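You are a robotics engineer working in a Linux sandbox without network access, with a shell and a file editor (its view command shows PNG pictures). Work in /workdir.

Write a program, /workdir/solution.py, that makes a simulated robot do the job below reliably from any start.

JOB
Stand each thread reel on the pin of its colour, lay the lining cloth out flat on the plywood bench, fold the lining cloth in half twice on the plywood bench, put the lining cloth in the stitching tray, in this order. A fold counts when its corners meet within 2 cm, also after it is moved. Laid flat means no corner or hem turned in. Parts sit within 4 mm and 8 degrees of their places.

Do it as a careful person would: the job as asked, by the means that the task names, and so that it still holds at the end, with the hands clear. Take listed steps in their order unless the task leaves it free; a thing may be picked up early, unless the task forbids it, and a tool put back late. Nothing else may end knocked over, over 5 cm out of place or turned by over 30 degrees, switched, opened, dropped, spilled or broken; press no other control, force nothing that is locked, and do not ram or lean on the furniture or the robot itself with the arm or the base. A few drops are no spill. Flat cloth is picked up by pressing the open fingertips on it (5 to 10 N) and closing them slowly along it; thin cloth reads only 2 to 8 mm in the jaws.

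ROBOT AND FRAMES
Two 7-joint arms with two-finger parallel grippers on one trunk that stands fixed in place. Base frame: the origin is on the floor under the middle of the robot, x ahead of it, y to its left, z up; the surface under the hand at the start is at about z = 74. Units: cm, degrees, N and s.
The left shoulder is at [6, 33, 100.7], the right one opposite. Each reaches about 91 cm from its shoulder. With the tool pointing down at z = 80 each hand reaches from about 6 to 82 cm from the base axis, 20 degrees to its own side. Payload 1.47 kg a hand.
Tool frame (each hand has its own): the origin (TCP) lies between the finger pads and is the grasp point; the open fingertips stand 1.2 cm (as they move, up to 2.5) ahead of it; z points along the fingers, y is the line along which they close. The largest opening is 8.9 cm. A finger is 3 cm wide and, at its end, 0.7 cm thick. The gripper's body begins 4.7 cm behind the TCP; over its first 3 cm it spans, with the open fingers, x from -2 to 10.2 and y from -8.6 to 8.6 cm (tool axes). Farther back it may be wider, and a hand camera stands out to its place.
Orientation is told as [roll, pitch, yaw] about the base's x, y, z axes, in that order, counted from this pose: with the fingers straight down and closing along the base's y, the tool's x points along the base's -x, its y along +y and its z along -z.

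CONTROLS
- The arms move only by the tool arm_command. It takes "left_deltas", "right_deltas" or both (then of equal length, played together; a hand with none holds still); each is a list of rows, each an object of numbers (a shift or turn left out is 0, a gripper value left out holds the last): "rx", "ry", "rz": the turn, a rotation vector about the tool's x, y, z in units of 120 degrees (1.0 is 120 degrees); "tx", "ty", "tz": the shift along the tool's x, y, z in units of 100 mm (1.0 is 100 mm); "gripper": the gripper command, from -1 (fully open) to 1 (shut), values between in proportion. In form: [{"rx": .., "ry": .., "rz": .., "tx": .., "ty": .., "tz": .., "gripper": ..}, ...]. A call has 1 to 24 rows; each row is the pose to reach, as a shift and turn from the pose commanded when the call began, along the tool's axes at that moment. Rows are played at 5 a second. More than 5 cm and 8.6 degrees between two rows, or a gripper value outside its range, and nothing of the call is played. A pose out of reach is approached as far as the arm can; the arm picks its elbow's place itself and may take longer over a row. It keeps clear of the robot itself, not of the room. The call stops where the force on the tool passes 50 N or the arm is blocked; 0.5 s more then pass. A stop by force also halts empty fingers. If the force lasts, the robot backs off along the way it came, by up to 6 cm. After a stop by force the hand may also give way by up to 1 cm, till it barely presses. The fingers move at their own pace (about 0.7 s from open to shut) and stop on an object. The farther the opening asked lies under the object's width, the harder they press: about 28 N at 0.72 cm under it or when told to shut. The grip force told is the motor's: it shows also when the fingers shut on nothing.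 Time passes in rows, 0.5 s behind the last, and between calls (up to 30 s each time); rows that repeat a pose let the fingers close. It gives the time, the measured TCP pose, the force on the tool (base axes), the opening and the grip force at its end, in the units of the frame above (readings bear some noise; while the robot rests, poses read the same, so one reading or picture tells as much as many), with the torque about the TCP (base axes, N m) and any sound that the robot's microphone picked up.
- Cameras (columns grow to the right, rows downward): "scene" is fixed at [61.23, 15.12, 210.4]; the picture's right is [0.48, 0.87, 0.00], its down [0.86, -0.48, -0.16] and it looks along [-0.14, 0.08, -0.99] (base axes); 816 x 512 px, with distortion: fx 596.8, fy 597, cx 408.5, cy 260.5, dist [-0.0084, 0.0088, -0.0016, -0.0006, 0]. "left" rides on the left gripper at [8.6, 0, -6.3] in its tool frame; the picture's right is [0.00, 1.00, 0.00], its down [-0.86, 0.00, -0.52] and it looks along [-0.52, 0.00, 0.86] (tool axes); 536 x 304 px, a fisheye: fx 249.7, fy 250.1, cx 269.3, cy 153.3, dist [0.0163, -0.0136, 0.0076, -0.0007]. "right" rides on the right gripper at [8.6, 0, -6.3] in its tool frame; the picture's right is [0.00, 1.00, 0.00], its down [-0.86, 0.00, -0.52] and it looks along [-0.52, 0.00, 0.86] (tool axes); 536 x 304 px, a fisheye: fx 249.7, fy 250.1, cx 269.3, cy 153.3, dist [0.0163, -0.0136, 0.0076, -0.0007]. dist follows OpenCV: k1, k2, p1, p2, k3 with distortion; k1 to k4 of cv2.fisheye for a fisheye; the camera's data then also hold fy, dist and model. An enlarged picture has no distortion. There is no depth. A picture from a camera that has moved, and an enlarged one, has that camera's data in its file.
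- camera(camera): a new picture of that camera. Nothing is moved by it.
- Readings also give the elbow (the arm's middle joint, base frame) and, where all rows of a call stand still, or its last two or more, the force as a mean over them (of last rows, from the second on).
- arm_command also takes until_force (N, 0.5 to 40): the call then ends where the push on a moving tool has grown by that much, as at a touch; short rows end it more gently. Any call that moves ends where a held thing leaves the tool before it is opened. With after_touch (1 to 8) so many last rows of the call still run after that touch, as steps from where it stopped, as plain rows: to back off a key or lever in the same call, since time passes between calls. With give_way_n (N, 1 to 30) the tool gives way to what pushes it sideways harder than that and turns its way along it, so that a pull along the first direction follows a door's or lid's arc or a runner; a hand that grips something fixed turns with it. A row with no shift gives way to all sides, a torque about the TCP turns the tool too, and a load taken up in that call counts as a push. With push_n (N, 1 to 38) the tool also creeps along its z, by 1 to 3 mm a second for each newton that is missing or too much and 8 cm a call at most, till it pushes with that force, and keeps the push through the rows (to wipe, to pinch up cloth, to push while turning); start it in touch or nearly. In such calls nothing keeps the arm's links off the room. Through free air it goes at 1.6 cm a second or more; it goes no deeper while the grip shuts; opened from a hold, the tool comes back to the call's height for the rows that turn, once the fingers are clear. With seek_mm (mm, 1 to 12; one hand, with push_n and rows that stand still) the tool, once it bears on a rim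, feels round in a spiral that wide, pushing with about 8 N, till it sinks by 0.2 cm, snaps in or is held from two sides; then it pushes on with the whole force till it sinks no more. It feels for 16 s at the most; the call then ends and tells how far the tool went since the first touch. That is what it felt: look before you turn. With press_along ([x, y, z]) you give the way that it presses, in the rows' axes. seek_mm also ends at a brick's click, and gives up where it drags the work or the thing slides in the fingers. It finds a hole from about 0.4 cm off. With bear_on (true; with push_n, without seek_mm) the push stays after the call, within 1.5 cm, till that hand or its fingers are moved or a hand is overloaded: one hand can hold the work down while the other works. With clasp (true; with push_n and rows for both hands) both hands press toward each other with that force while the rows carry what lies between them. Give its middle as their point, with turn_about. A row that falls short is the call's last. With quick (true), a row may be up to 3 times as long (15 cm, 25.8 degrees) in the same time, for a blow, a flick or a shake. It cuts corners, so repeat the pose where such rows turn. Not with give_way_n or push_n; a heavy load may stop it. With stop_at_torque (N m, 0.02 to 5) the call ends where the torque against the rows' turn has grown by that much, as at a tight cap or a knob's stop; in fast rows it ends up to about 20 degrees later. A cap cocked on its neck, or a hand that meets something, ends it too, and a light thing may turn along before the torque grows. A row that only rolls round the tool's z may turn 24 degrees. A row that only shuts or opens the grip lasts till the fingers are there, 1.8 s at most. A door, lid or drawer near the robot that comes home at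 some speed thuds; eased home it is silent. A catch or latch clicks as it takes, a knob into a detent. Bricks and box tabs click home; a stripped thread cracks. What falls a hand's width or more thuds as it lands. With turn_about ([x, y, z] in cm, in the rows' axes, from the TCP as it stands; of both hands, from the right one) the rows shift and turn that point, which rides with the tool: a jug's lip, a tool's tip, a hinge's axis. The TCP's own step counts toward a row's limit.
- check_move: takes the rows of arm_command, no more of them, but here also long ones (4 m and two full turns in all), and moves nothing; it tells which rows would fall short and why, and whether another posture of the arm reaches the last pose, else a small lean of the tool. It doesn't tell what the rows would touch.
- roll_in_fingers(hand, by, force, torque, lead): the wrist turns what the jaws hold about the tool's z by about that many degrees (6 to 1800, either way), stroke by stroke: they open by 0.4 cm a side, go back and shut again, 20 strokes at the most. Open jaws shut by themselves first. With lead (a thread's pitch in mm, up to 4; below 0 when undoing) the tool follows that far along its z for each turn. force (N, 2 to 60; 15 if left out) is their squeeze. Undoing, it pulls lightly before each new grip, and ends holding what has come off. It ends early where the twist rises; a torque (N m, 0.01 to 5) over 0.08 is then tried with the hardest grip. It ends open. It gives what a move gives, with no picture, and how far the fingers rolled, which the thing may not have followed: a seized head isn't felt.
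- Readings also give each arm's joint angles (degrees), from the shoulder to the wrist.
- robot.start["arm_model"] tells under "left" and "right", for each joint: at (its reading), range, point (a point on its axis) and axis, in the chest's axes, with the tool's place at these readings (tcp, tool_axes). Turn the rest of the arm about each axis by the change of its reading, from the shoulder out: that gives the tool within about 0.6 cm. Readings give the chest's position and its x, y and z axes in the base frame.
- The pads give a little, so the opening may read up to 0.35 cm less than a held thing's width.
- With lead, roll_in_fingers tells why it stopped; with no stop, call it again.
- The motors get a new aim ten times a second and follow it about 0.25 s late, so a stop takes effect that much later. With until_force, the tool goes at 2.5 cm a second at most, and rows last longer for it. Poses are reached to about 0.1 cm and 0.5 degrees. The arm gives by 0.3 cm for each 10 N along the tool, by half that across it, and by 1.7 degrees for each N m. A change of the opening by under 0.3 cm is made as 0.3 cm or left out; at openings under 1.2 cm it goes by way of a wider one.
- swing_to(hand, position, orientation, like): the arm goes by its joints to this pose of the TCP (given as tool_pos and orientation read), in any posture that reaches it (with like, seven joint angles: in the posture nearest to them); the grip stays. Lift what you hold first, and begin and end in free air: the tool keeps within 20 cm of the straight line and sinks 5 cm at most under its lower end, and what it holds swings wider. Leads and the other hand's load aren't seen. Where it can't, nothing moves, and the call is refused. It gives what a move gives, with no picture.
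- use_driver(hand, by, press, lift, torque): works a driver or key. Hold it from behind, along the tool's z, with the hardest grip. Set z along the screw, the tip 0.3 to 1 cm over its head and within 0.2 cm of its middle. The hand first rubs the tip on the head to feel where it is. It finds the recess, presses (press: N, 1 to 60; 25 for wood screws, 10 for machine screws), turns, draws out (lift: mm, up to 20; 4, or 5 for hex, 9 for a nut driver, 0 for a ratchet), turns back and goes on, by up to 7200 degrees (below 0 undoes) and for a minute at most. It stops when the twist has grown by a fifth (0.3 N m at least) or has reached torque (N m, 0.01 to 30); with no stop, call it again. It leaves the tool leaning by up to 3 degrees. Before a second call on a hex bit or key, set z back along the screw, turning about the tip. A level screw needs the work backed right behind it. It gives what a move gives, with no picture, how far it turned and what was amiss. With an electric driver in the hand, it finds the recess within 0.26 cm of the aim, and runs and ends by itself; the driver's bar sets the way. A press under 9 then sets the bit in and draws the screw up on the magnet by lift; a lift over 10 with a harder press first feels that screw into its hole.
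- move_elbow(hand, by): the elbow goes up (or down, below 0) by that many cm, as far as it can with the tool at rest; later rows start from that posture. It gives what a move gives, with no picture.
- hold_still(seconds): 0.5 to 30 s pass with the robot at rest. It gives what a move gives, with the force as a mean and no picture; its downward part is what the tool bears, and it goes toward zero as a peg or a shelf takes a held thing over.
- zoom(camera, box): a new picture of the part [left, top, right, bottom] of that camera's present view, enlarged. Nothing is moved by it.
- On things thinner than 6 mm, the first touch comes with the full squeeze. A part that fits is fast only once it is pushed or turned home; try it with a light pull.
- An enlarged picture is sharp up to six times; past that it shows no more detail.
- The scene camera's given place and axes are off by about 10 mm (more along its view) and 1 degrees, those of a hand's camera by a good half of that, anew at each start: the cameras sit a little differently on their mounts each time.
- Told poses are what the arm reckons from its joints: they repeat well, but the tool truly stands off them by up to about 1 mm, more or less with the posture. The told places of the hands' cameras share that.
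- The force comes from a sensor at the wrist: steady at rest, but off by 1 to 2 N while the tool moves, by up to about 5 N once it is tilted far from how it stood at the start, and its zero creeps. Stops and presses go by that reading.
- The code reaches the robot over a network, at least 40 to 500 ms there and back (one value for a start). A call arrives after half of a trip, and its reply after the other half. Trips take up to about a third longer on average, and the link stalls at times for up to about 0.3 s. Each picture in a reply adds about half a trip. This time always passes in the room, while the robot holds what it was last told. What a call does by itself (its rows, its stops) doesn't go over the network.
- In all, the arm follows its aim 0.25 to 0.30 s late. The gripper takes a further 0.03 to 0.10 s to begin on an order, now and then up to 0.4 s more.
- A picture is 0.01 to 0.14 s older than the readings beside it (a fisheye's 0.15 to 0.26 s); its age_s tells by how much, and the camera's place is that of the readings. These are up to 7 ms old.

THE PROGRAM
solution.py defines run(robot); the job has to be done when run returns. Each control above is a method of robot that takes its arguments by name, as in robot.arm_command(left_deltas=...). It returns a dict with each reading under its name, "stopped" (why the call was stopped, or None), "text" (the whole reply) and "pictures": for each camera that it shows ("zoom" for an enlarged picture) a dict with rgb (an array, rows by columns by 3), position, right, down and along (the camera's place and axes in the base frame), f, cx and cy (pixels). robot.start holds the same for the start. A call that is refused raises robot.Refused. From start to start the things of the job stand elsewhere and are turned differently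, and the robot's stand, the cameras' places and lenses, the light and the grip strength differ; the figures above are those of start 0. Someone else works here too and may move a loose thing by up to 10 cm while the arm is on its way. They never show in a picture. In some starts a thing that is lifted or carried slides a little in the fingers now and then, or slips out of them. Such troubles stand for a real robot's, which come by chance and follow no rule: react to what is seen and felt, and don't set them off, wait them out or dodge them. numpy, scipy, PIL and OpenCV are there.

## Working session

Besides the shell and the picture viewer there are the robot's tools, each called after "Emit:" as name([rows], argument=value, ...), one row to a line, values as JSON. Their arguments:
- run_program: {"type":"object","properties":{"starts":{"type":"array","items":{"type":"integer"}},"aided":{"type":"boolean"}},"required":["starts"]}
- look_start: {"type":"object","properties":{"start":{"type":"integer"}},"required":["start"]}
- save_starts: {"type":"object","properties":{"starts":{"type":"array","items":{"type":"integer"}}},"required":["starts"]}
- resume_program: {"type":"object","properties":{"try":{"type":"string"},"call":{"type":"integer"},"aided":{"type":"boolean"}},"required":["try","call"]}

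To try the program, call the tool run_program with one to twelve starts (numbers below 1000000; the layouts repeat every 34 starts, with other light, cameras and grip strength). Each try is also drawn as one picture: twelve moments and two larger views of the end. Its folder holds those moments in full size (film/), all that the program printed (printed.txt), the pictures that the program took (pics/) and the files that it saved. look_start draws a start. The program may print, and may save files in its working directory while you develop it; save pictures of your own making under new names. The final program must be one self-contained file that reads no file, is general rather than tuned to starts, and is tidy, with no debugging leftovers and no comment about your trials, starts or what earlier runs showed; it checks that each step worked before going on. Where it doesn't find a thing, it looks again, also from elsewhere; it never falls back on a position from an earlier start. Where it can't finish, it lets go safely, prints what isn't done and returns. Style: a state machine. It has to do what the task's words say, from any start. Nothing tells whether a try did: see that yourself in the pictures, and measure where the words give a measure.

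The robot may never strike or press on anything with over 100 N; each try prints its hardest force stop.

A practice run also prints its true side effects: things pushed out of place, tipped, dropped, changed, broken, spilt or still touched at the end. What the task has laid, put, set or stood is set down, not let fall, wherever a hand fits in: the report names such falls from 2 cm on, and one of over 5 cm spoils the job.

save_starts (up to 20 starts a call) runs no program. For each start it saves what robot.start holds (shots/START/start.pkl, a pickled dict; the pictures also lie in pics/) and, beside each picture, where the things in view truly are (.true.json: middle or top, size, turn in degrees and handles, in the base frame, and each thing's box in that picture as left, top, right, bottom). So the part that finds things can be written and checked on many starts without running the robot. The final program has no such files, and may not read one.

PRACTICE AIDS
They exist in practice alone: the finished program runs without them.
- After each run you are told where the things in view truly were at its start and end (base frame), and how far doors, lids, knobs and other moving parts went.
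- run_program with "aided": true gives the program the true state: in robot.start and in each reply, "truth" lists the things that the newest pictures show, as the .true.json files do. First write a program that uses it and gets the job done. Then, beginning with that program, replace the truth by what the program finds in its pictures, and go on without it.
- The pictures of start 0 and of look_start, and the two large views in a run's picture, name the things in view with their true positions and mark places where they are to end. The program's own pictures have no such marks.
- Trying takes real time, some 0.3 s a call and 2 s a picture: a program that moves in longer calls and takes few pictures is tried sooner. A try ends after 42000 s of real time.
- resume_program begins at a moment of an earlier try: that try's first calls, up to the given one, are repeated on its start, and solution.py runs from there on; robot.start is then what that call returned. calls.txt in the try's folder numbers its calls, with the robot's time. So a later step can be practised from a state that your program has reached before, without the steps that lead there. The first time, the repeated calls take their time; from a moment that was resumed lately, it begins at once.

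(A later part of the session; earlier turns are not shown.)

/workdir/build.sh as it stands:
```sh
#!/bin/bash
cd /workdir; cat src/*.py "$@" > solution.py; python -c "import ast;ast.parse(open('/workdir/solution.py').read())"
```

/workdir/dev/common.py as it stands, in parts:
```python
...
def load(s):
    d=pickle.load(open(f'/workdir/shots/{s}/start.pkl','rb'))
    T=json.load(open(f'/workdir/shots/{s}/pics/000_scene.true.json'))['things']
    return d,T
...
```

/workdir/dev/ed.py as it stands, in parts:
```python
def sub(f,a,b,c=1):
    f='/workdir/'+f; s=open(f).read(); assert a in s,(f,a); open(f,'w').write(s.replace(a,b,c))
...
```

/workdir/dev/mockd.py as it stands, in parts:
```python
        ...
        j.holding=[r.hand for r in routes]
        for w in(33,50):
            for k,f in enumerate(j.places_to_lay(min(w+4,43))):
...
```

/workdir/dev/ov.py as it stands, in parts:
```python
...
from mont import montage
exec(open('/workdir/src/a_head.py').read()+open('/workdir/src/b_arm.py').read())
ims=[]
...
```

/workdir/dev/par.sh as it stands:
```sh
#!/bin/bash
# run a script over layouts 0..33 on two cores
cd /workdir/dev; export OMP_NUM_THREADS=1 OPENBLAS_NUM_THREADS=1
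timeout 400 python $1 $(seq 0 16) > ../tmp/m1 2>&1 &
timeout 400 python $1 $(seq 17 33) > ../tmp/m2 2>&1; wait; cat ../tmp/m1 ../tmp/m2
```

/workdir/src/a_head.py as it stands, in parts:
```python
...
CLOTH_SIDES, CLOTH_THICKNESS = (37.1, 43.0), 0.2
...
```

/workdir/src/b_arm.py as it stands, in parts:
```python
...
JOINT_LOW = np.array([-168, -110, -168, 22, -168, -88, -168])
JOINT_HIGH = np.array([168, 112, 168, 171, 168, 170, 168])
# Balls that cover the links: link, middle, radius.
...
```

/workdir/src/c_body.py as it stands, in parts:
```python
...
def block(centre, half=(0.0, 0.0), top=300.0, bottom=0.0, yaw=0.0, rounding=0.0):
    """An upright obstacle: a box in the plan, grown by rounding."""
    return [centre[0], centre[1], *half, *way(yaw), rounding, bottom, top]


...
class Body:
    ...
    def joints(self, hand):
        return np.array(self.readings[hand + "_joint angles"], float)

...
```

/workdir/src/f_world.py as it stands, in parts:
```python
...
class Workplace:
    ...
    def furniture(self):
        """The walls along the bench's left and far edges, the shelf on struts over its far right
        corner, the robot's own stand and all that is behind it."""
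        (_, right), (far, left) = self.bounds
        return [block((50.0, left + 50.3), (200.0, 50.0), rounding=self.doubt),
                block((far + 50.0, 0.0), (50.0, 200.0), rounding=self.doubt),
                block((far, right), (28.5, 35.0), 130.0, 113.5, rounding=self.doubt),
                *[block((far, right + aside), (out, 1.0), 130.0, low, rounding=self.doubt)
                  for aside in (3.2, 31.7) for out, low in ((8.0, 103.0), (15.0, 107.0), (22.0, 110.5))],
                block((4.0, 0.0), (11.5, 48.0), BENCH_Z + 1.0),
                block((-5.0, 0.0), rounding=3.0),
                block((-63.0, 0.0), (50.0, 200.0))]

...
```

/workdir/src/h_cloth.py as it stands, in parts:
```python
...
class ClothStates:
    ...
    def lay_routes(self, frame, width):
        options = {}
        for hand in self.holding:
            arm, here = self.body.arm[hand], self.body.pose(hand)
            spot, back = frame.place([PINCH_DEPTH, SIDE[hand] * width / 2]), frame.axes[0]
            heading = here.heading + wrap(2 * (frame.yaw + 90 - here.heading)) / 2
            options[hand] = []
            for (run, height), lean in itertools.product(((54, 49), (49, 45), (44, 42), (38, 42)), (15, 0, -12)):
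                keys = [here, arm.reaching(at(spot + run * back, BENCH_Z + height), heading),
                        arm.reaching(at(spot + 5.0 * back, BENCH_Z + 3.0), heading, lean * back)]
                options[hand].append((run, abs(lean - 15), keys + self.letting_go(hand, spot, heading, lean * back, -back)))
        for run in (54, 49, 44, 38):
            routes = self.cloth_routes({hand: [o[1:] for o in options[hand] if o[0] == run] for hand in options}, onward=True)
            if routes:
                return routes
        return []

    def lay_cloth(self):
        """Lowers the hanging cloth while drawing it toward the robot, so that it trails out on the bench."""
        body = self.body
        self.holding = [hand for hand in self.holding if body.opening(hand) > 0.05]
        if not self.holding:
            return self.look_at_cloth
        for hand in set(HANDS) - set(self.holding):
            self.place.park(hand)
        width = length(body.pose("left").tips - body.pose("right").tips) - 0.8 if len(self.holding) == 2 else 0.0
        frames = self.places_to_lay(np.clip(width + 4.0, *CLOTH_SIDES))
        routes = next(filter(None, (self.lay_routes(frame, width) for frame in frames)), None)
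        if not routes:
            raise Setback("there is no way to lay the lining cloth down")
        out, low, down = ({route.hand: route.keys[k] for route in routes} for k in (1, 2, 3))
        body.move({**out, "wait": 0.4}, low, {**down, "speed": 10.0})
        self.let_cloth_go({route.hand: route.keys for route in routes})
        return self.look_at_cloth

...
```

View /workdir/runs/006_start43/film.png

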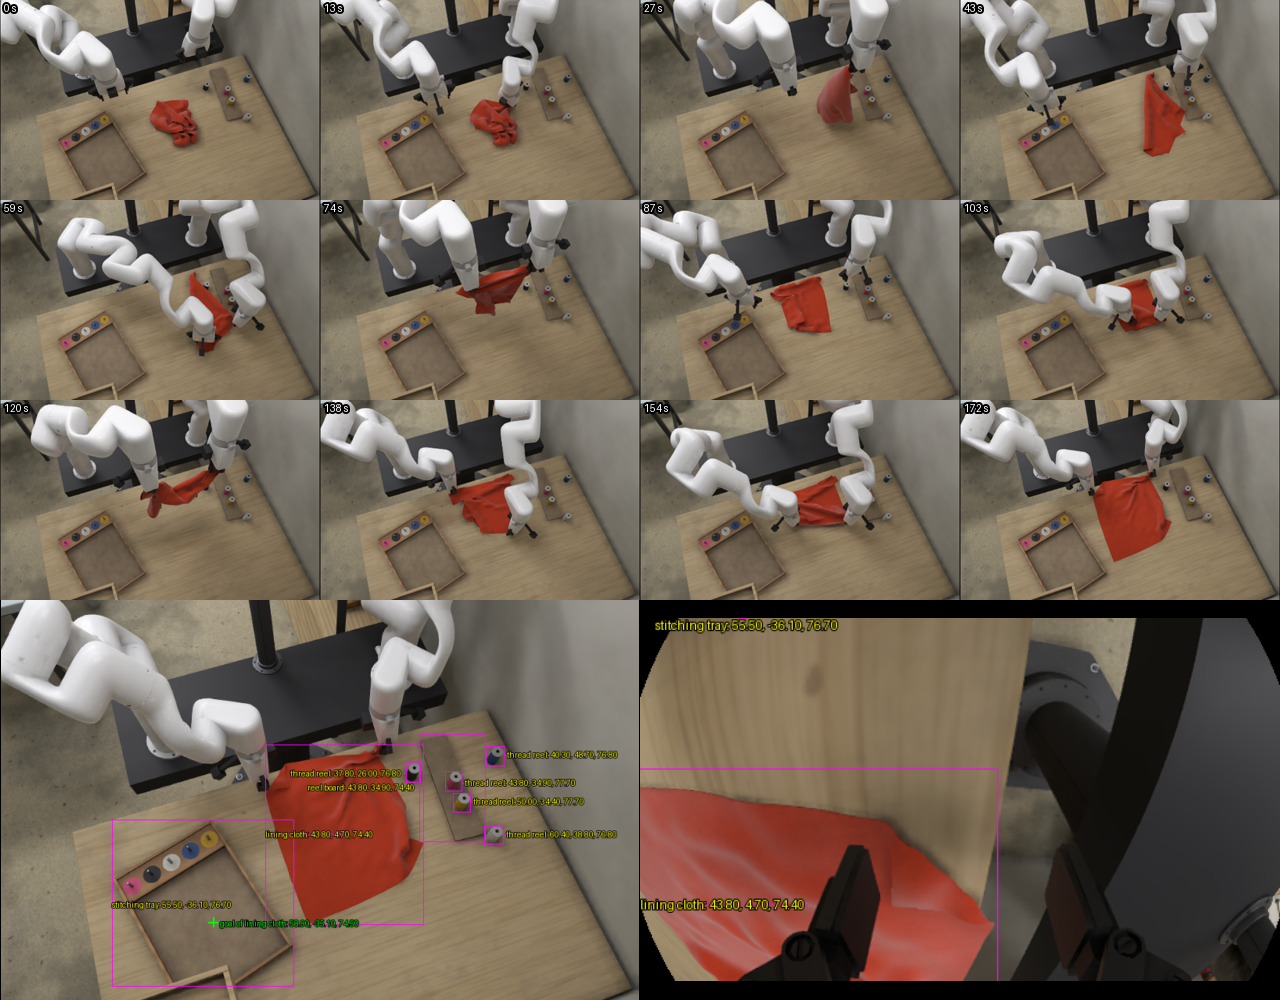

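```bash
cd /workdir; python - <<'EOF'
import glob,json,numpy as np
np.set_printoptions(precision=0,suppress=True,linewidth=170)
rows=[]
for f in glob.glob('runs/006_*/joints.jsonl')+glob.glob('runs/005_*/joints.jsonl'):
    for l in open(f):
        j=json.loads(l)
        for h in('left','right'):
            if h+'_joint angles' in j: rows.append((j[h+'_joint angles'][3],j[h+'_elbow'][0],f.split('/')[1],j.get('n'),h,np.array(j[h+'_joint angles']),np.array(j[h+'_tool_pos']),np.array(j[h+'_orientation']),np.array(j[h+'_elbow']),j.get('stopped')))
rows.sort(key=lambda r:-r[0])
for r in rows[:60:4]: print(r)
rows.sort(key=lambda r:r[1])
for r in rows[:40:4]: print(r)
EOF
python - <<'EOF'
import json,glob
names={}
for n in range(34):
    for f in glob.glob(f'/workdir/shots/{n}/pics/*scene.true.json'):
        T=json.load(open(f)); T=T if isinstance(T,list) else T.get('things',T)
        for t in T:
            p=t.get('centre') or t.get('top')
            if p and p[0]<15: names.setdefault(t['name'],[]).append((n,p,t.get('size')))
for k,v in names.items(): print(k,len(v),max(v,key=lambda x:x[1][0]))
EOF
```

```text
(181.5, 2.01, '006_start127', None, 'left', array([ 56., -30., -29., 182., -30.,  29., 148.]), array([22., 20., 77.]), array([  0.,   0., -90.]), array([  2.,  43., 128.]), 'stopped in row 5 (left hand): the arm was blocked (forearm on something outside); the commanded pose is now the measured one')
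(179.6, 3.09, '006_start93', None, 'left', array([ 58., -28., -27., 180., -28.,  29., 146.]), array([22., 20., 77.]), array([ -0.,   2., -93.]), array([  3.,  42., 129.]), 'stopped in row 2 (left hand): the arm was blocked (forearm on something outside); the commanded pose is now the measured one')
(178.6, 1.01, '006_start59', None, 'left', array([ 37., -22.,  -2., 179.,  -2.,  24., 127.]), array([24., 20., 77.]), array([  0.,  -0., -90.]), array([  1.,  37., 130.]), None)
(178.1, 2.1, '006_start127', None, 'right', array([ 50., -24., -10., 178.,  -9.,  26., 137.]), array([ 22., -18.,  77.]), array([ 0.,  0., 92.]), array([  2., -39., 130.]), 'stopped in row 2 (left hand): the arm was blocked (forearm on something outside); the commanded pose is now the measured one')
(178.1, 2.1, '006_start127', None, 'right', array([ 50., -24., -10., 178.,  -9.,  26., 137.]), array([ 22., -18.,  77.]), array([ 0.,  0., 92.]), array([  2., -39., 130.]), None)
(175.9, 1.4, '006_start59', None, 'left', array([ 36., -22.,  -3., 176.,  -3.,  26., 125.]), array([26., 20., 78.]), array([  0.,  -0., -90.]), array([  1.,  37., 130.]), None)
(175.2, 1.99, '005_start21', None, 'left', array([  4., -18.,   0., 175.,   0.,  23., 119.]), array([30., 31., 77.]), array([  0.,   0., -65.]), array([  2.,  33., 130.]), None)
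(174.8, 1.5, '006_start192', None, 'left', array([ 48., -28., -31., 175., -11.,  39., -42.]), array([24., 23., 78.]), array([ 11.,  -0., 107.]), array([  2.,  42., 129.]), None)
(174.6, 9.22, '006_start195', None, 'right', array([ 85., -36., -60., 175., -54.,  40., 162.]), array([ 22., -18.,  77.]), array([ 0.,  1., 95.]), array([  9., -48., 126.]), None)
(174.1, -4.51, '006_start25', None, 'left', array([ 45., -40.,   1., 174.,  -0.,  46., 130.]), array([22., 17., 84.]), array([  0.,   1., -96.]), array([ -5.,  43., 126.]), 'stopped in row 2 (left hand): the arm was blocked (forearm on something outside); the commanded pose is now the measured one')
(173.4, 3.69, '005_start32', None, 'left', array([-39., -19.,  36., 173.,  26.,  24.,  87.]), array([30., 38., 77.]), array([  1.,   0., -64.]), array([  4.,  27., 130.]), None)
(172.7, 3.2, '006_start43', None, 'left', array([ 16., -15.,  11., 173.,   6.,  22., 110.]), array([29., 23., 77.]), array([  0.,   0., -90.]), array([  3.,  33., 130.]), None)
(172.7, -13.51, '006_start59', None, 'right', array([ 172.,   47., -108.,  173.,   66.,   50.,   89.]), array([ 22., -17.,  77.]), array([ 0.,  0., 92.]), array([-14., -25., 122.]), None)
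(172.1, 1.39, '006_start195', None, 'left', array([ 22., -16.,  29., 172.,  20.,  24., 121.]), array([24., 15., 77.]), array([ -0.,   0., -90.]), array([  1.,  32., 130.]), None)
(171.4, -17.9, '006_start93', None, 'right', array([ 166.,   64., -100.,  171.,   76.,   65.,   83.]), array([ 22., -17.,  77.]), array([ 0.,  0., 93.]), array([-18., -22., 115.]), 'stopped in row 2 (left hand): the arm was blocked (forearm on something outside); the commanded pose is now the measured one')
(166.1, -19.09, '006_start25', None, 'right', array([ 172.,   66., -117.,  166.,   59.,   73.,   91.]), array([ 22., -14.,  84.]), array([-1., -0., 94.]), array([-19., -25., 114.]), 'stopped in row 2 (left hand): the arm was blocked (forearm on something outside); the commanded pose is now the measured one')
(166.1, -19.09, '006_start25', None, 'right', array([ 172.,   66., -117.,  166.,   59.,   73.,   91.]), array([ 22., -14.,  84.]), array([-1., -0., 94.]), array([-19., -25., 114.]), None)
(171.4, -17.9, '006_start93', None, 'right', array([ 166.,   63., -100.,  171.,   76.,   65.,   83.]), array([ 22., -17.,  77.]), array([ 0.,  0., 93.]), array([-18., -22., 115.]), None)
(168.3, -15.9, '006_start93', None, 'right', array([159.,  62., -98., 168.,  77.,  64.,  81.]), array([ 24., -17.,  77.]), array([-1., -1., 90.]), array([-16., -19., 115.]), None)
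(172.7, -13.51, '006_start59', None, 'right', array([ 172.,   47., -108.,  173.,   66.,   50.,   89.]), array([ 22., -17.,  77.]), array([ 0.,  0., 92.]), array([-14., -25., 122.]), 'stopped in row 2 (left hand): the arm was blocked (forearm on something outside); the commanded pose is now the measured one')
(172.7, -13.51, '006_start59', None, 'right', array([ 172.,   47., -108.,  173.,   66.,   50.,   89.]), array([ 22., -17.,  77.]), array([ 0.,  0., 92.]), array([-14., -25., 122.]), None)
(155.4, -9.89, '006_start25', None, 'right', array([154.,  44., -91., 155.,  66.,  48.,  98.]), array([25., -8., 77.]), array([-0., -0., 89.]), array([-10., -20., 122.]), None)
(163.9, -6.51, '006_start195', None, 'right', array([ 164.,   32., -102.,  164.,   56.,   38.,  100.]), array([ 24., -12.,  77.]), array([ 0.,  0., 90.]), array([ -7., -24., 126.]), None)
(167.4, -5.7, '006_start77', None, 'left', array([ 18., -34.,   9., 167.,   7.,  46., -73.]), array([29., 22., 85.]), array([-0.,  0., 86.]), array([ -6.,  36., 128.]), None)
(139.6, -4.0, '006_start192', None, 'right', array([ 30., -34., -17., 140., -14.,  74.,  22.]), array([ 37., -30., 101.]), array([  4.,   1., 177.]), array([ -4., -40., 128.]), None)
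```

```bash
cd /workdir; cat dev/ed.py; python - <<'EOF'
import sys; sys.path.insert(0,'dev')
from ed import *
sub('b_arm.py','JOINT_HIGH = np.array([168, 112, 168, 171,','JOINT_HIGH = np.array([168, 112, 168, 172,')
sub('f_world.py','block((-63.0, 0.0), (50.0, 200.0))','block((-67.0, 0.0), (50.0, 200.0))')
sub('h_cloth.py','(15, 0, -12)):','(15, 0, -12, -25)):')
EOF
dev/par.sh mockd.py | cut -c1-220
```

```text
def sub(f,a,b,c=1):
    f='/workdir/'+f; s=open(f).read(); assert a in s,(f,a); open(f,'w').write(s.replace(a,b,c))
def cut(f,a,b,new):
    f='/workdir/'+f; s=open(f).read(); i=s.index(a); j=s.index(b,i) if b else len(s); open(f,'w').write(s[:i]+new+s[j:])
0: park[ 21.  59. 101.] hid0 lift#0 r[39 25]h-48t0s0 l[37 49]h65t14s0 cpu 2 lay#1 x38 lay#1 x38 carry l[31 40]h8t0s0 24 lean[0. 0.] sw19 cpu 4
1: park[ 32.  48. 101.] hid0 lift#0 r[35 -1]h-112t14s0 l[46 16]h29t0s0 cpu 2 lay#2 x54 NOLAY carry r[28 14]h180t0s0 16 lean[0. 0.] sw-38 cpu 9
2: park[ 34.  43. 101.] hid0 lift#0 r[38 -3]h-69t0s0 l[40 19]h48t14s0 cpu 3 lay#1 x49 NOLAY carry r[28  9]h0t14s0 59 lean[0. 0.] sw31 cpu 12
3: park[ 32.  48. 101.] hid0 lift#0 r[41 -3]h-34t0s0 l[33 21]h76t14s0 cpu 2 lay#1 x49 NOLAY carry r[31  9]h12t0s0 23 lean[0. 0.] sw10 cpu 9
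4: park[ 29.  52. 101.] hid0 lift#0 r[43 -2]h-26t0s0 l[36 21]h68t14s0 cpu 2 lay#1 x49 lay#6 x38 carry r[28 19]h180t0s0 19 lean[0. 0.] sw-4 cpu 7
5: park[ 32.  48. 101.] hid0 lift#0 r[57  4]h17t0s0 l[35 20]h-7t0s0 cpu 3 lay#3 x49 NOLAY carry NONE cpu 11
6: park[ 32.  48. 101.] hid0 lift#0 r[47 -6]h-20t0s0 l[27 16]h-13t0s0 cpu 3 lay#0 x54 NOLAY carry r[28 11]h0t0s0 23 lean[0. 0.] sw8 cpu 9
7: park[36. 38. 95.] hid0 lift#0 r[ 41 -15]h197t42s40 l[33  7]h70t0s0 cpu 2 NOLAY NOLAY carry r[28  6]h176t0s0 24 lean[0. 0.] sw-92 cpu 11
8: park[ 34.  43. 101.] hid0 lift#0 r[48 -1]h-64t0s0 l[43 23]h135t14s0 cpu 2 lay#7 x49 lay#4 x49 carry r[28 11]h180t0s0 22 lean[0. 0.] sw-35 cpu 6
9: park[ 34.  43. 101.] hid0 lift#0 r[36 -2]h-105t0s0 l[55 14]h32t14s0 cpu 2 lay#0 x54 lay#2 x38 carry r[28  6]h0t0s0 28 lean[0. 0.] sw16 cpu 5
10: park[ 32.  48. 101.] hid0 lift#0 r[40 -5]h-21t0s0 l[32 17]h69t14s0 cpu 2 lay#3 x54 NOLAY carry r[28 13]h180t0s0 19 lean[0. 0.] sw-71 cpu 10
11: park[ 32.  48. 101.] hid0 lift#0 r[43 -6]h-29t0s0 l[31 12]h85t14s0 cpu 2 lay#3 x54 NOLAY carry r[28 15]h184t0s0 22 lean[0. 0.] sw-61 cpu 9
12: park[ 34.  43. 101.] hid0 lift#0 r[35  6]h-3t0s0 l[54  5]h19t14s0 cpu 3 lay#0 x48 lay#3 x49 carry NONE cpu 6
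13: park[ 29.  52. 101.] hid0 lift#0 r[45  1]h-18t0s0 l[36 24]h69t14s0 cpu 2 lay#1 x54 lay#12 x38 carry r[28 16]h180t0s0 20 lean[0. 0.] sw-84 cpu 8
14: park[ 29.  52. 101.] hid0 lift#0 r[49  5]h-48t0s0 l[43 28]h75t14s0 cpu 2 lay#1 x43 NOLAY carry l[30 15]h-172t0s0 73 lean[ 29. -22.] sw129 cpu 10
15: park[36. 38. 95.] hid0 lift#0 r[ 42 -17]h-20t28s0 l[34  5]h70t14s0 cpu 3 NOLAY NOLAY carry r[28  4]h180t0s0 21 lean[0. 0.] sw-87 cpu 15
16: park[ 34.  43. 101.] hid0 lift#0 r[40 -9]h-54t0s0 l[43 15]h121t14s0 cpu 3 lay#1 x54 lay#6 x38 carry NONE cpu 7
17: park[ 28.  45. 101.] hid0 lift#0 r[56 -3]h-21t0s0 l[47 18]h116t14s0 cpu 3 lay#0 x54 NOLAY carry r[28 10]h0t0s0 23 lean[0. 0.] sw9 cpu 10
18: park[ 34.  43. 101.] hid0 lift#0 r[40 -5]h-64t0s0 l[34 18]h74t14s0 cpu 3 lay#0 x54 lay#8 x38 carry r[30  8]h4t14s0 93 lean[ -9. -18.] sw149 cpu 10
19: park[ 29.  52. 101.] hid0 lift#0 r[42  6]h-62t0s0 l[47 33]h13t0s0 cpu 2 lay#1 x54 NOLAY carry r[28 18]h180t0s0 23 lean[0. 0.] sw-68 cpu 8
20: park[ 32.  48. 101.] hid0 lift#0 r[47 -4]h-24t0s0 l[39 18]h94t14s0 cpu 4 lay#0 x54 lay#11 x37 carry r[28  9]h180t0s0 23 lean[0. 0.] sw-107 cpu 8
21: park[ 29.  52. 101.] hid0 lift#0 r[40  3]h54t0s0 l[34 26]h65t14s0 cpu 2 lay#0 x44 lay#5 x44 carry r[30 18]h184t0s0 17 lean[0. 0.] sw-53 cpu 6
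22: park[ 34.  43. 101.] hid0 lift#0 r[33  7]h46t0s0 l[53 15]h61t14s0 cpu 3 lay#0 x54 lay#10 x49 carry r[28  5]h180t0s0 19 lean[0. 0.] sw-69 cpu 7
23: park[36. 38. 95.] hid0 lift#0 r[37 -9]h-122t0s0 l[52  8]h26t14s0 cpu 2 NOLAY NOLAY carry r[28  4]h4t14s0 41 lean[0. 0.] sw-29 cpu 14
24: park[ 34.  43. 101.] hid0 lift#0 r[ 45 -10]h-107t0s0 l[34 10]h70t14s0 cpu 2 lay#0 x53 lay#12 x49 carry r[30  6]h8t0s0 27 lean[0. 0.] sw12 cpu 8
25: park[ 34.  43. 101.] hid0 lift#0 r[32 -7]h-75t0s0 l[34 19]h51t0s0 cpu 2 lay#0 x54 lay#12 x38 carry NONE cpu 6
26: park[ 29.  52. 101.] hid0 lift#0 r[47  0]h-23t0s0 l[38 23]h70t14s0 cpu 2 lay#6 x44 lay#8 x37 carry r[28 18]h180t0s0 16 lean[0. 0.] sw-38 cpu 7
27: park[ 34.  43. 101.] hid0 lift#0 r[36  0]h-98t0s0 l[53 15]h13t14s0 cpu 2 lay#1 x54 NOLAY carry r[28 11]h180t0s0 19 lean[0. 0.] sw-1 cpu 8
28: park[ 29.  52. 101.] hid0 lift#0 r[39  4]h-47t0s0 l[39 31]h151t0s0 cpu 2 NOLAY NOLAY carry l[28 16]h-180t0s0 65 lean[ 18. -16.] sw166 cpu 8
29: park[ 32.  48. 101.] hid0 lift#0 r[ 43 -11]h-1t0s0 l[30 12]h77t0s0 cpu 2 lay#0 x54 NOLAY carry r[28 12]h180t0s0 16 lean[0. 0.] sw-40 cpu 9
30: park[ 29.  52. 101.] hid0 lift#0 r[40  3]h91t14s0 l[33 24]h89t0s0 cpu 2 lay#1 x49 lay#8 x44 carry r[28 20]h180t0s0 15 lean[0. 0.] sw-6 cpu 6
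31: park[36. 38. 95.] hid0 lift#0 r[47 -7]h-81t0s0 l[37 15]h56t14s0 cpu 1 lay#4 x54 NOLAY carry r[28  4]h0t0s0 27 lean[0. 0.] sw13 cpu 9
32: park[ 21.  59. 101.] hid0 lift#0 r[42 10]h134t0s0 l[36 36]h65t0s0 cpu 2 lay#0 x44 lay#11 x44 carry l[30 28]h4t0s0 30 lean[ 4. -4.] sw3 cpu 7
33: park[ 29.  52. 101.] hid0 lift#0 r[50 -1]h-54t0s0 l[39 18]h-22t0s0 cpu 3 lay#9 x44 NOLAY carry r[28 18]h180t0s0 20 lean[0. 0.] sw-15 cpu 11Traceback (most recent call last):
  File "<stdin>", line 3, in <module>
  File "/workdir/dev/ed.py", line 2, in sub
    f='/workdir/'+f; s=open(f).read(); assert a in s,(f,a); open(f,'w').write(s.replace(a,b,c))
                       ~~~~^^^
FileNotFoundError: [Errno 2] No such file or directory: '/workdir/b_arm.py'
```

```bash
cd /workdir; python - <<'EOF'
import sys; sys.path.insert(0,'dev')
from ed import *
sub('src/b_arm.py','JOINT_HIGH = np.array([168, 112, 168, 171,','JOINT_HIGH = np.array([168, 112, 168, 172,')
sub('src/f_world.py','block((-63.0, 0.0), (50.0, 200.0))','block((-67.0, 0.0), (50.0, 200.0))')
sub('src/h_cloth.py','(15, 0, -12)):','(15, 0, -12, -25)):')
sub('dev/mockd.py','for w in(33,50):','for w in(33,40):')
EOF
dev/par.sh mockd.py | sed 's/park.*hid0//' | cut -c1-200; cd dev; python d2.py 7 15 2>&1 | cut -c1-200 | awk 'NR<12 || (NR>35&&NR<48)'
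```

```text
0:  lift#0 r[39 25]h-48t0s0 l[37 49]h65t14s0 cpu 1 lay#1 x38 lay#0 x38 carry l[31 40]h8t0s0 24 lean[0. 0.] sw19 cpu 3
1:  lift#0 r[35 -1]h-112t14s0 l[46 16]h29t0s0 cpu 2 lay#0 x54 lay#0 x54 carry r[28 14]h180t0s0 16 lean[0. 0.] sw-38 cpu 5
2:  lift#0 r[38 -3]h-69t0s0 l[40 19]h48t14s0 cpu 3 lay#0 x54 lay#0 x53 carry r[28  9]h0t0s0 25 lean[0. 0.] sw31 cpu 7
3:  lift#0 r[41 -3]h-34t0s0 l[33 21]h76t14s0 cpu 2 lay#0 x48 lay#0 x43 carry r[31  9]h12t0s0 23 lean[0. 0.] sw10 cpu 5
4:  lift#0 r[43 -2]h-26t0s0 l[36 21]h68t14s0 cpu 2 lay#0 x54 lay#0 x49 carry r[28 19]h180t0s0 19 lean[0. 0.] sw-4 cpu 4
5:  lift#0 r[57  4]h17t0s0 l[35 20]h-7t0s0 cpu 1 lay#0 x48 lay#0 x54 carry NONE cpu 5
6:  lift#0 r[47 -6]h-20t0s0 l[27 16]h-13t0s0 cpu 3 lay#0 x54 lay#0 x44 carry r[28 11]h0t0s0 23 lean[0. 0.] sw8 cpu 5
7:  lift#0 r[ 41 -15]h197t42s40 l[33  7]h70t0s0 cpu 2 lay#1 x54 lay#0 x54 carry r[28  6]h176t0s0 58 lean[0. 0.] sw-92 cpu 4
8:  lift#0 r[48 -1]h-64t0s0 l[43 23]h135t14s0 cpu 2 lay#5 x44 lay#3 x49 carry r[28 11]h180t0s0 20 lean[0. 0.] sw-35 cpu 5
9:  lift#0 r[36 -2]h-105t0s0 l[55 14]h32t14s0 cpu 1 lay#0 x54 lay#0 x54 carry r[28  6]h0t0s0 28 lean[0. 0.] sw16 cpu 3
10:  lift#0 r[40 -5]h-21t0s0 l[32 17]h69t14s0 cpu 1 lay#0 x54 lay#0 x54 carry r[28 13]h180t0s0 19 lean[0. 0.] sw-71 cpu 4
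11:  lift#0 r[43 -6]h-29t0s0 l[31 12]h85t14s0 cpu 2 lay#0 x54 lay#0 x54 carry r[28 15]h184t0s0 22 lean[0. 0.] sw-61 cpu 5
12:  lift#0 r[35  6]h-3t0s0 l[54  5]h19t14s0 cpu 2 lay#0 x48 lay#0 x54 carry NONE cpu 5
13:  lift#0 r[45  1]h-18t0s0 l[36 24]h69t14s0 cpu 2 lay#0 x54 lay#0 x44 carry r[28 16]h180t0s0 20 lean[0. 0.] sw-84 cpu 5
14:  lift#0 r[49  5]h-48t0s0 l[43 28]h75t14s0 cpu 3 lay#0 x49 lay#0 x54 carry l[30 15]h-172t0s0 73 lean[ 29. -22.] sw129 cpu 7
15:  lift#0 r[ 42 -17]h-20t28s0 l[34  5]h70t14s0 cpu 3 lay#4 x54 NOLAY carry r[28  4]h180t14s0 39 lean[0. 0.] sw-87 cpu 12
16:  lift#0 r[40 -9]h-54t0s0 l[43 15]h121t14s0 cpu 2 lay#0 x54 lay#0 x54 carry r[28 12]h0t0s0 44 lean[0. 0.] sw142 cpu 5
17: park[ 29.  42. 101.] hid6 lift#0 r[56 -3]h-21t0s0 l[47 18]h116t14s0 cpu 3 lay#0 x54 lay#1 x54 carry l[28 10]h0t0s0 33 lean[ 4. -5.] sw-171 cpu 7
18:  lift#0 r[40 -5]h-64t0s0 l[34 18]h74t14s0 cpu 2 lay#0 x54 lay#2 x53 carry r[30  8]h4t14s0 93 lean[ -9. -18.] sw149 cpu 7
19:  lift#0 r[42  6]h-62t0s0 l[47 33]h13t0s0 cpu 3 lay#0 x54 lay#0 x54 carry r[28 18]h180t0s0 23 lean[0. 0.] sw-68 cpu 5
20:  lift#0 r[47 -4]h-24t0s0 l[39 18]h94t14s0 cpu 2 lay#0 x54 lay#0 x43 carry r[28  9]h180t0s0 23 lean[0. 0.] sw-107 cpu 4
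21:  lift#0 r[40  3]h-126t0s0 l[34 26]h65t14s0 cpu 2 lay#0 x49 lay#0 x44 carry r[30 18]h184t0s0 17 lean[0. 0.] sw-53 cpu 5
22:  lift#0 r[33  7]h46t0s0 l[53 15]h61t14s0 cpu 3 lay#0 x54 lay#0 x53 carry r[28  5]h180t0s0 19 lean[0. 0.] sw-69 cpu 6
23:  lift#0 r[37 -9]h-122t0s0 l[52  8]h26t14s0 cpu 3 lay#4 x54 NOLAY carry r[28  4]h4t14s0 75 lean[0. 0.] sw-29 cpu 12
24:  lift#0 r[ 45 -10]h-107t0s0 l[34 10]h70t14s0 cpu 2 lay#0 x53 lay#0 x53 carry r[30  6]h8t0s0 27 lean[0. 0.] sw12 cpu 6
25:  lift#0 r[32 -7]h-75t0s0 l[34 19]h51t0s0 cpu 2 lay#0 x54 lay#0 x38 carry NONE cpu 4
26:  lift#0 r[47  0]h-23t0s0 l[38 23]h70t14s0 cpu 2 lay#0 x44 lay#0 x44 carry r[28 18]h180t0s0 16 lean[0. 0.] sw-38 cpu 4
27:  lift#0 r[36  0]h-98t0s0 l[53 15]h13t14s0 cpu 2 lay#0 x54 lay#3 x49 carry r[28 11]h180t0s0 19 lean[0. 0.] sw-1 cpu 7
28:  lift#0 r[39  4]h-47t0s0 l[39 31]h151t0s0 cpu 2 lay#3 x49 lay#12 x43 carry l[28 16]h-180t0s0 65 lean[ 18. -16.] sw166 cpu 8
29:  lift#0 r[ 43 -11]h-1t0s0 l[30 12]h77t0s0 cpu 3 lay#0 x54 lay#0 x54 carry r[28 12]h180t0s0 16 lean[0. 0.] sw-40 cpu 5
30:  lift#0 r[40  3]h-89t0s0 l[33 24]h89t14s0 cpu 1 lay#0 x54 lay#4 x53 carry r[28 20]h180t0s0 15 lean[0. 0.] sw-6 cpu 5
31:  lift#0 r[47 -7]h-81t0s0 l[37 15]h56t14s0 cpu 2 lay#0 x54 lay#0 x54 carry r[28  4]h0t14s0 46 lean[0. 0.] sw13 cpu 5
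32:  lift#0 r[42 10]h134t0s0 l[36 36]h65t0s0 cpu 3 lay#0 x44 lay#0 x44 carry l[30 28]h4t0s0 30 lean[ 4. -4.] sw3 cpu 6
33:  lift#0 r[50 -1]h-54t0s0 l[39 18]h-22t0s0 cpu 2 lay#1 x49 lay#1 x49 carry r[28 18]h180t0s0 20 lean[0. 0.] sw-15 cpu 4
right Pose(pos=array([ 53.29,  -5.19, 124.6 ]), heading=np.float64(130.00000000000003), lean=(np.float64(15.517880395027436), np.float64(9.121150587816382))) [-11.  11.  51.  67. -11.  88. -94.] Pose(
left Pose(pos=array([ 53.47,  14.27, 124.62]), heading=np.float64(89.99999999999997), lean=(np.float64(11.161756176613583), np.float64(-4.4062681550069716))) [ 33.   6. -13.  66.   2.  96. 111.] Pose(
Frame(centre=array([28.  ,  6.45]), yaw=-4)
right 0 range leg1 [-21.  -7.  62. 158. -17.  15. -28.]
right 15 0.5 back leg5 ball4 at [ -8. -29. 126.]
right 27 3.9 rim leg2 ball31 at [ 34. -11.  77.]
right 40 range leg5 [-23.  -1.  60. 144.  20.  57. -63.]
left 0 range leg2 [ 17. -13.  -4. 175. -44.   5. 142.]
left 15 range leg4 [ 33. -21. -11. 176.  -9.  25. 117.]
left 27 -3.7 wallL leg5 ball5 at [  2.  45. 128.]
left 40 -0.5 wallL leg5 ball5 at [  7.  42. 130.]
[]
right Pose(pos=array([ 53.12,  -5.07, 124.78]), heading=np.float64(-90.0), lean=(np.float64(21.50241346287206), np.float64(12.753282529282348))) [ 35.  -0.  -4.  79.  -0.  76. 121.] Pose(pos=array([ 5
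left Pose(pos=array([ 53.53,  13.63, 124.63]), heading=np.float64(90.00000000000003), lean=(np.float64(11.112300565659336), np.float64(-4.529544804773124))) [ 32.   7. -11.  65.   2.  96. 111.] Pose(p
Frame(centre=array([28.  ,  4.45]), yaw=0)
right 0 range leg2 [ 42.  -5.  -5. 164. -46.  13. 172.]
right 15 4.0 rim leg3 ball25 at [ 31. -21.  84.]
right 27 3.9 rim leg2 ball25 at [ 35. -21.  84.]
right 40 3.1 rim leg2 ball25 at [ 37. -21.  84.]
left 0 range leg2 [ 18. -14.   1. 175. -43.   7. 152.]
left 15 range leg4 [ 35. -21.  -7. 176.  -6.  25. 124.]
left 27 -3.6 wallL leg5 ball5 at [  2.  45. 129.]
left 40 -0.5 wallL leg5 ball5 at [  7.  42. 130.]
```

```bash
cd /workdir; python - <<'EOF'
import sys; sys.path.insert(0,'dev')
from ed import *
sub('src/h_cloth.py','''        routes = next(filter(None, (self.lay_routes(frame, width) for frame in frames)), None)
''','''        widths = sorted({min(width, side - 3.0) for side in CLOTH_SIDES}, reverse=True)
        routes = next(filter(None, (self.lay_routes(frame, width) for width in widths for frame in frames)), None)
''')
EOF
./build.sh exp/dbg.py
```

```text
(no output)
```

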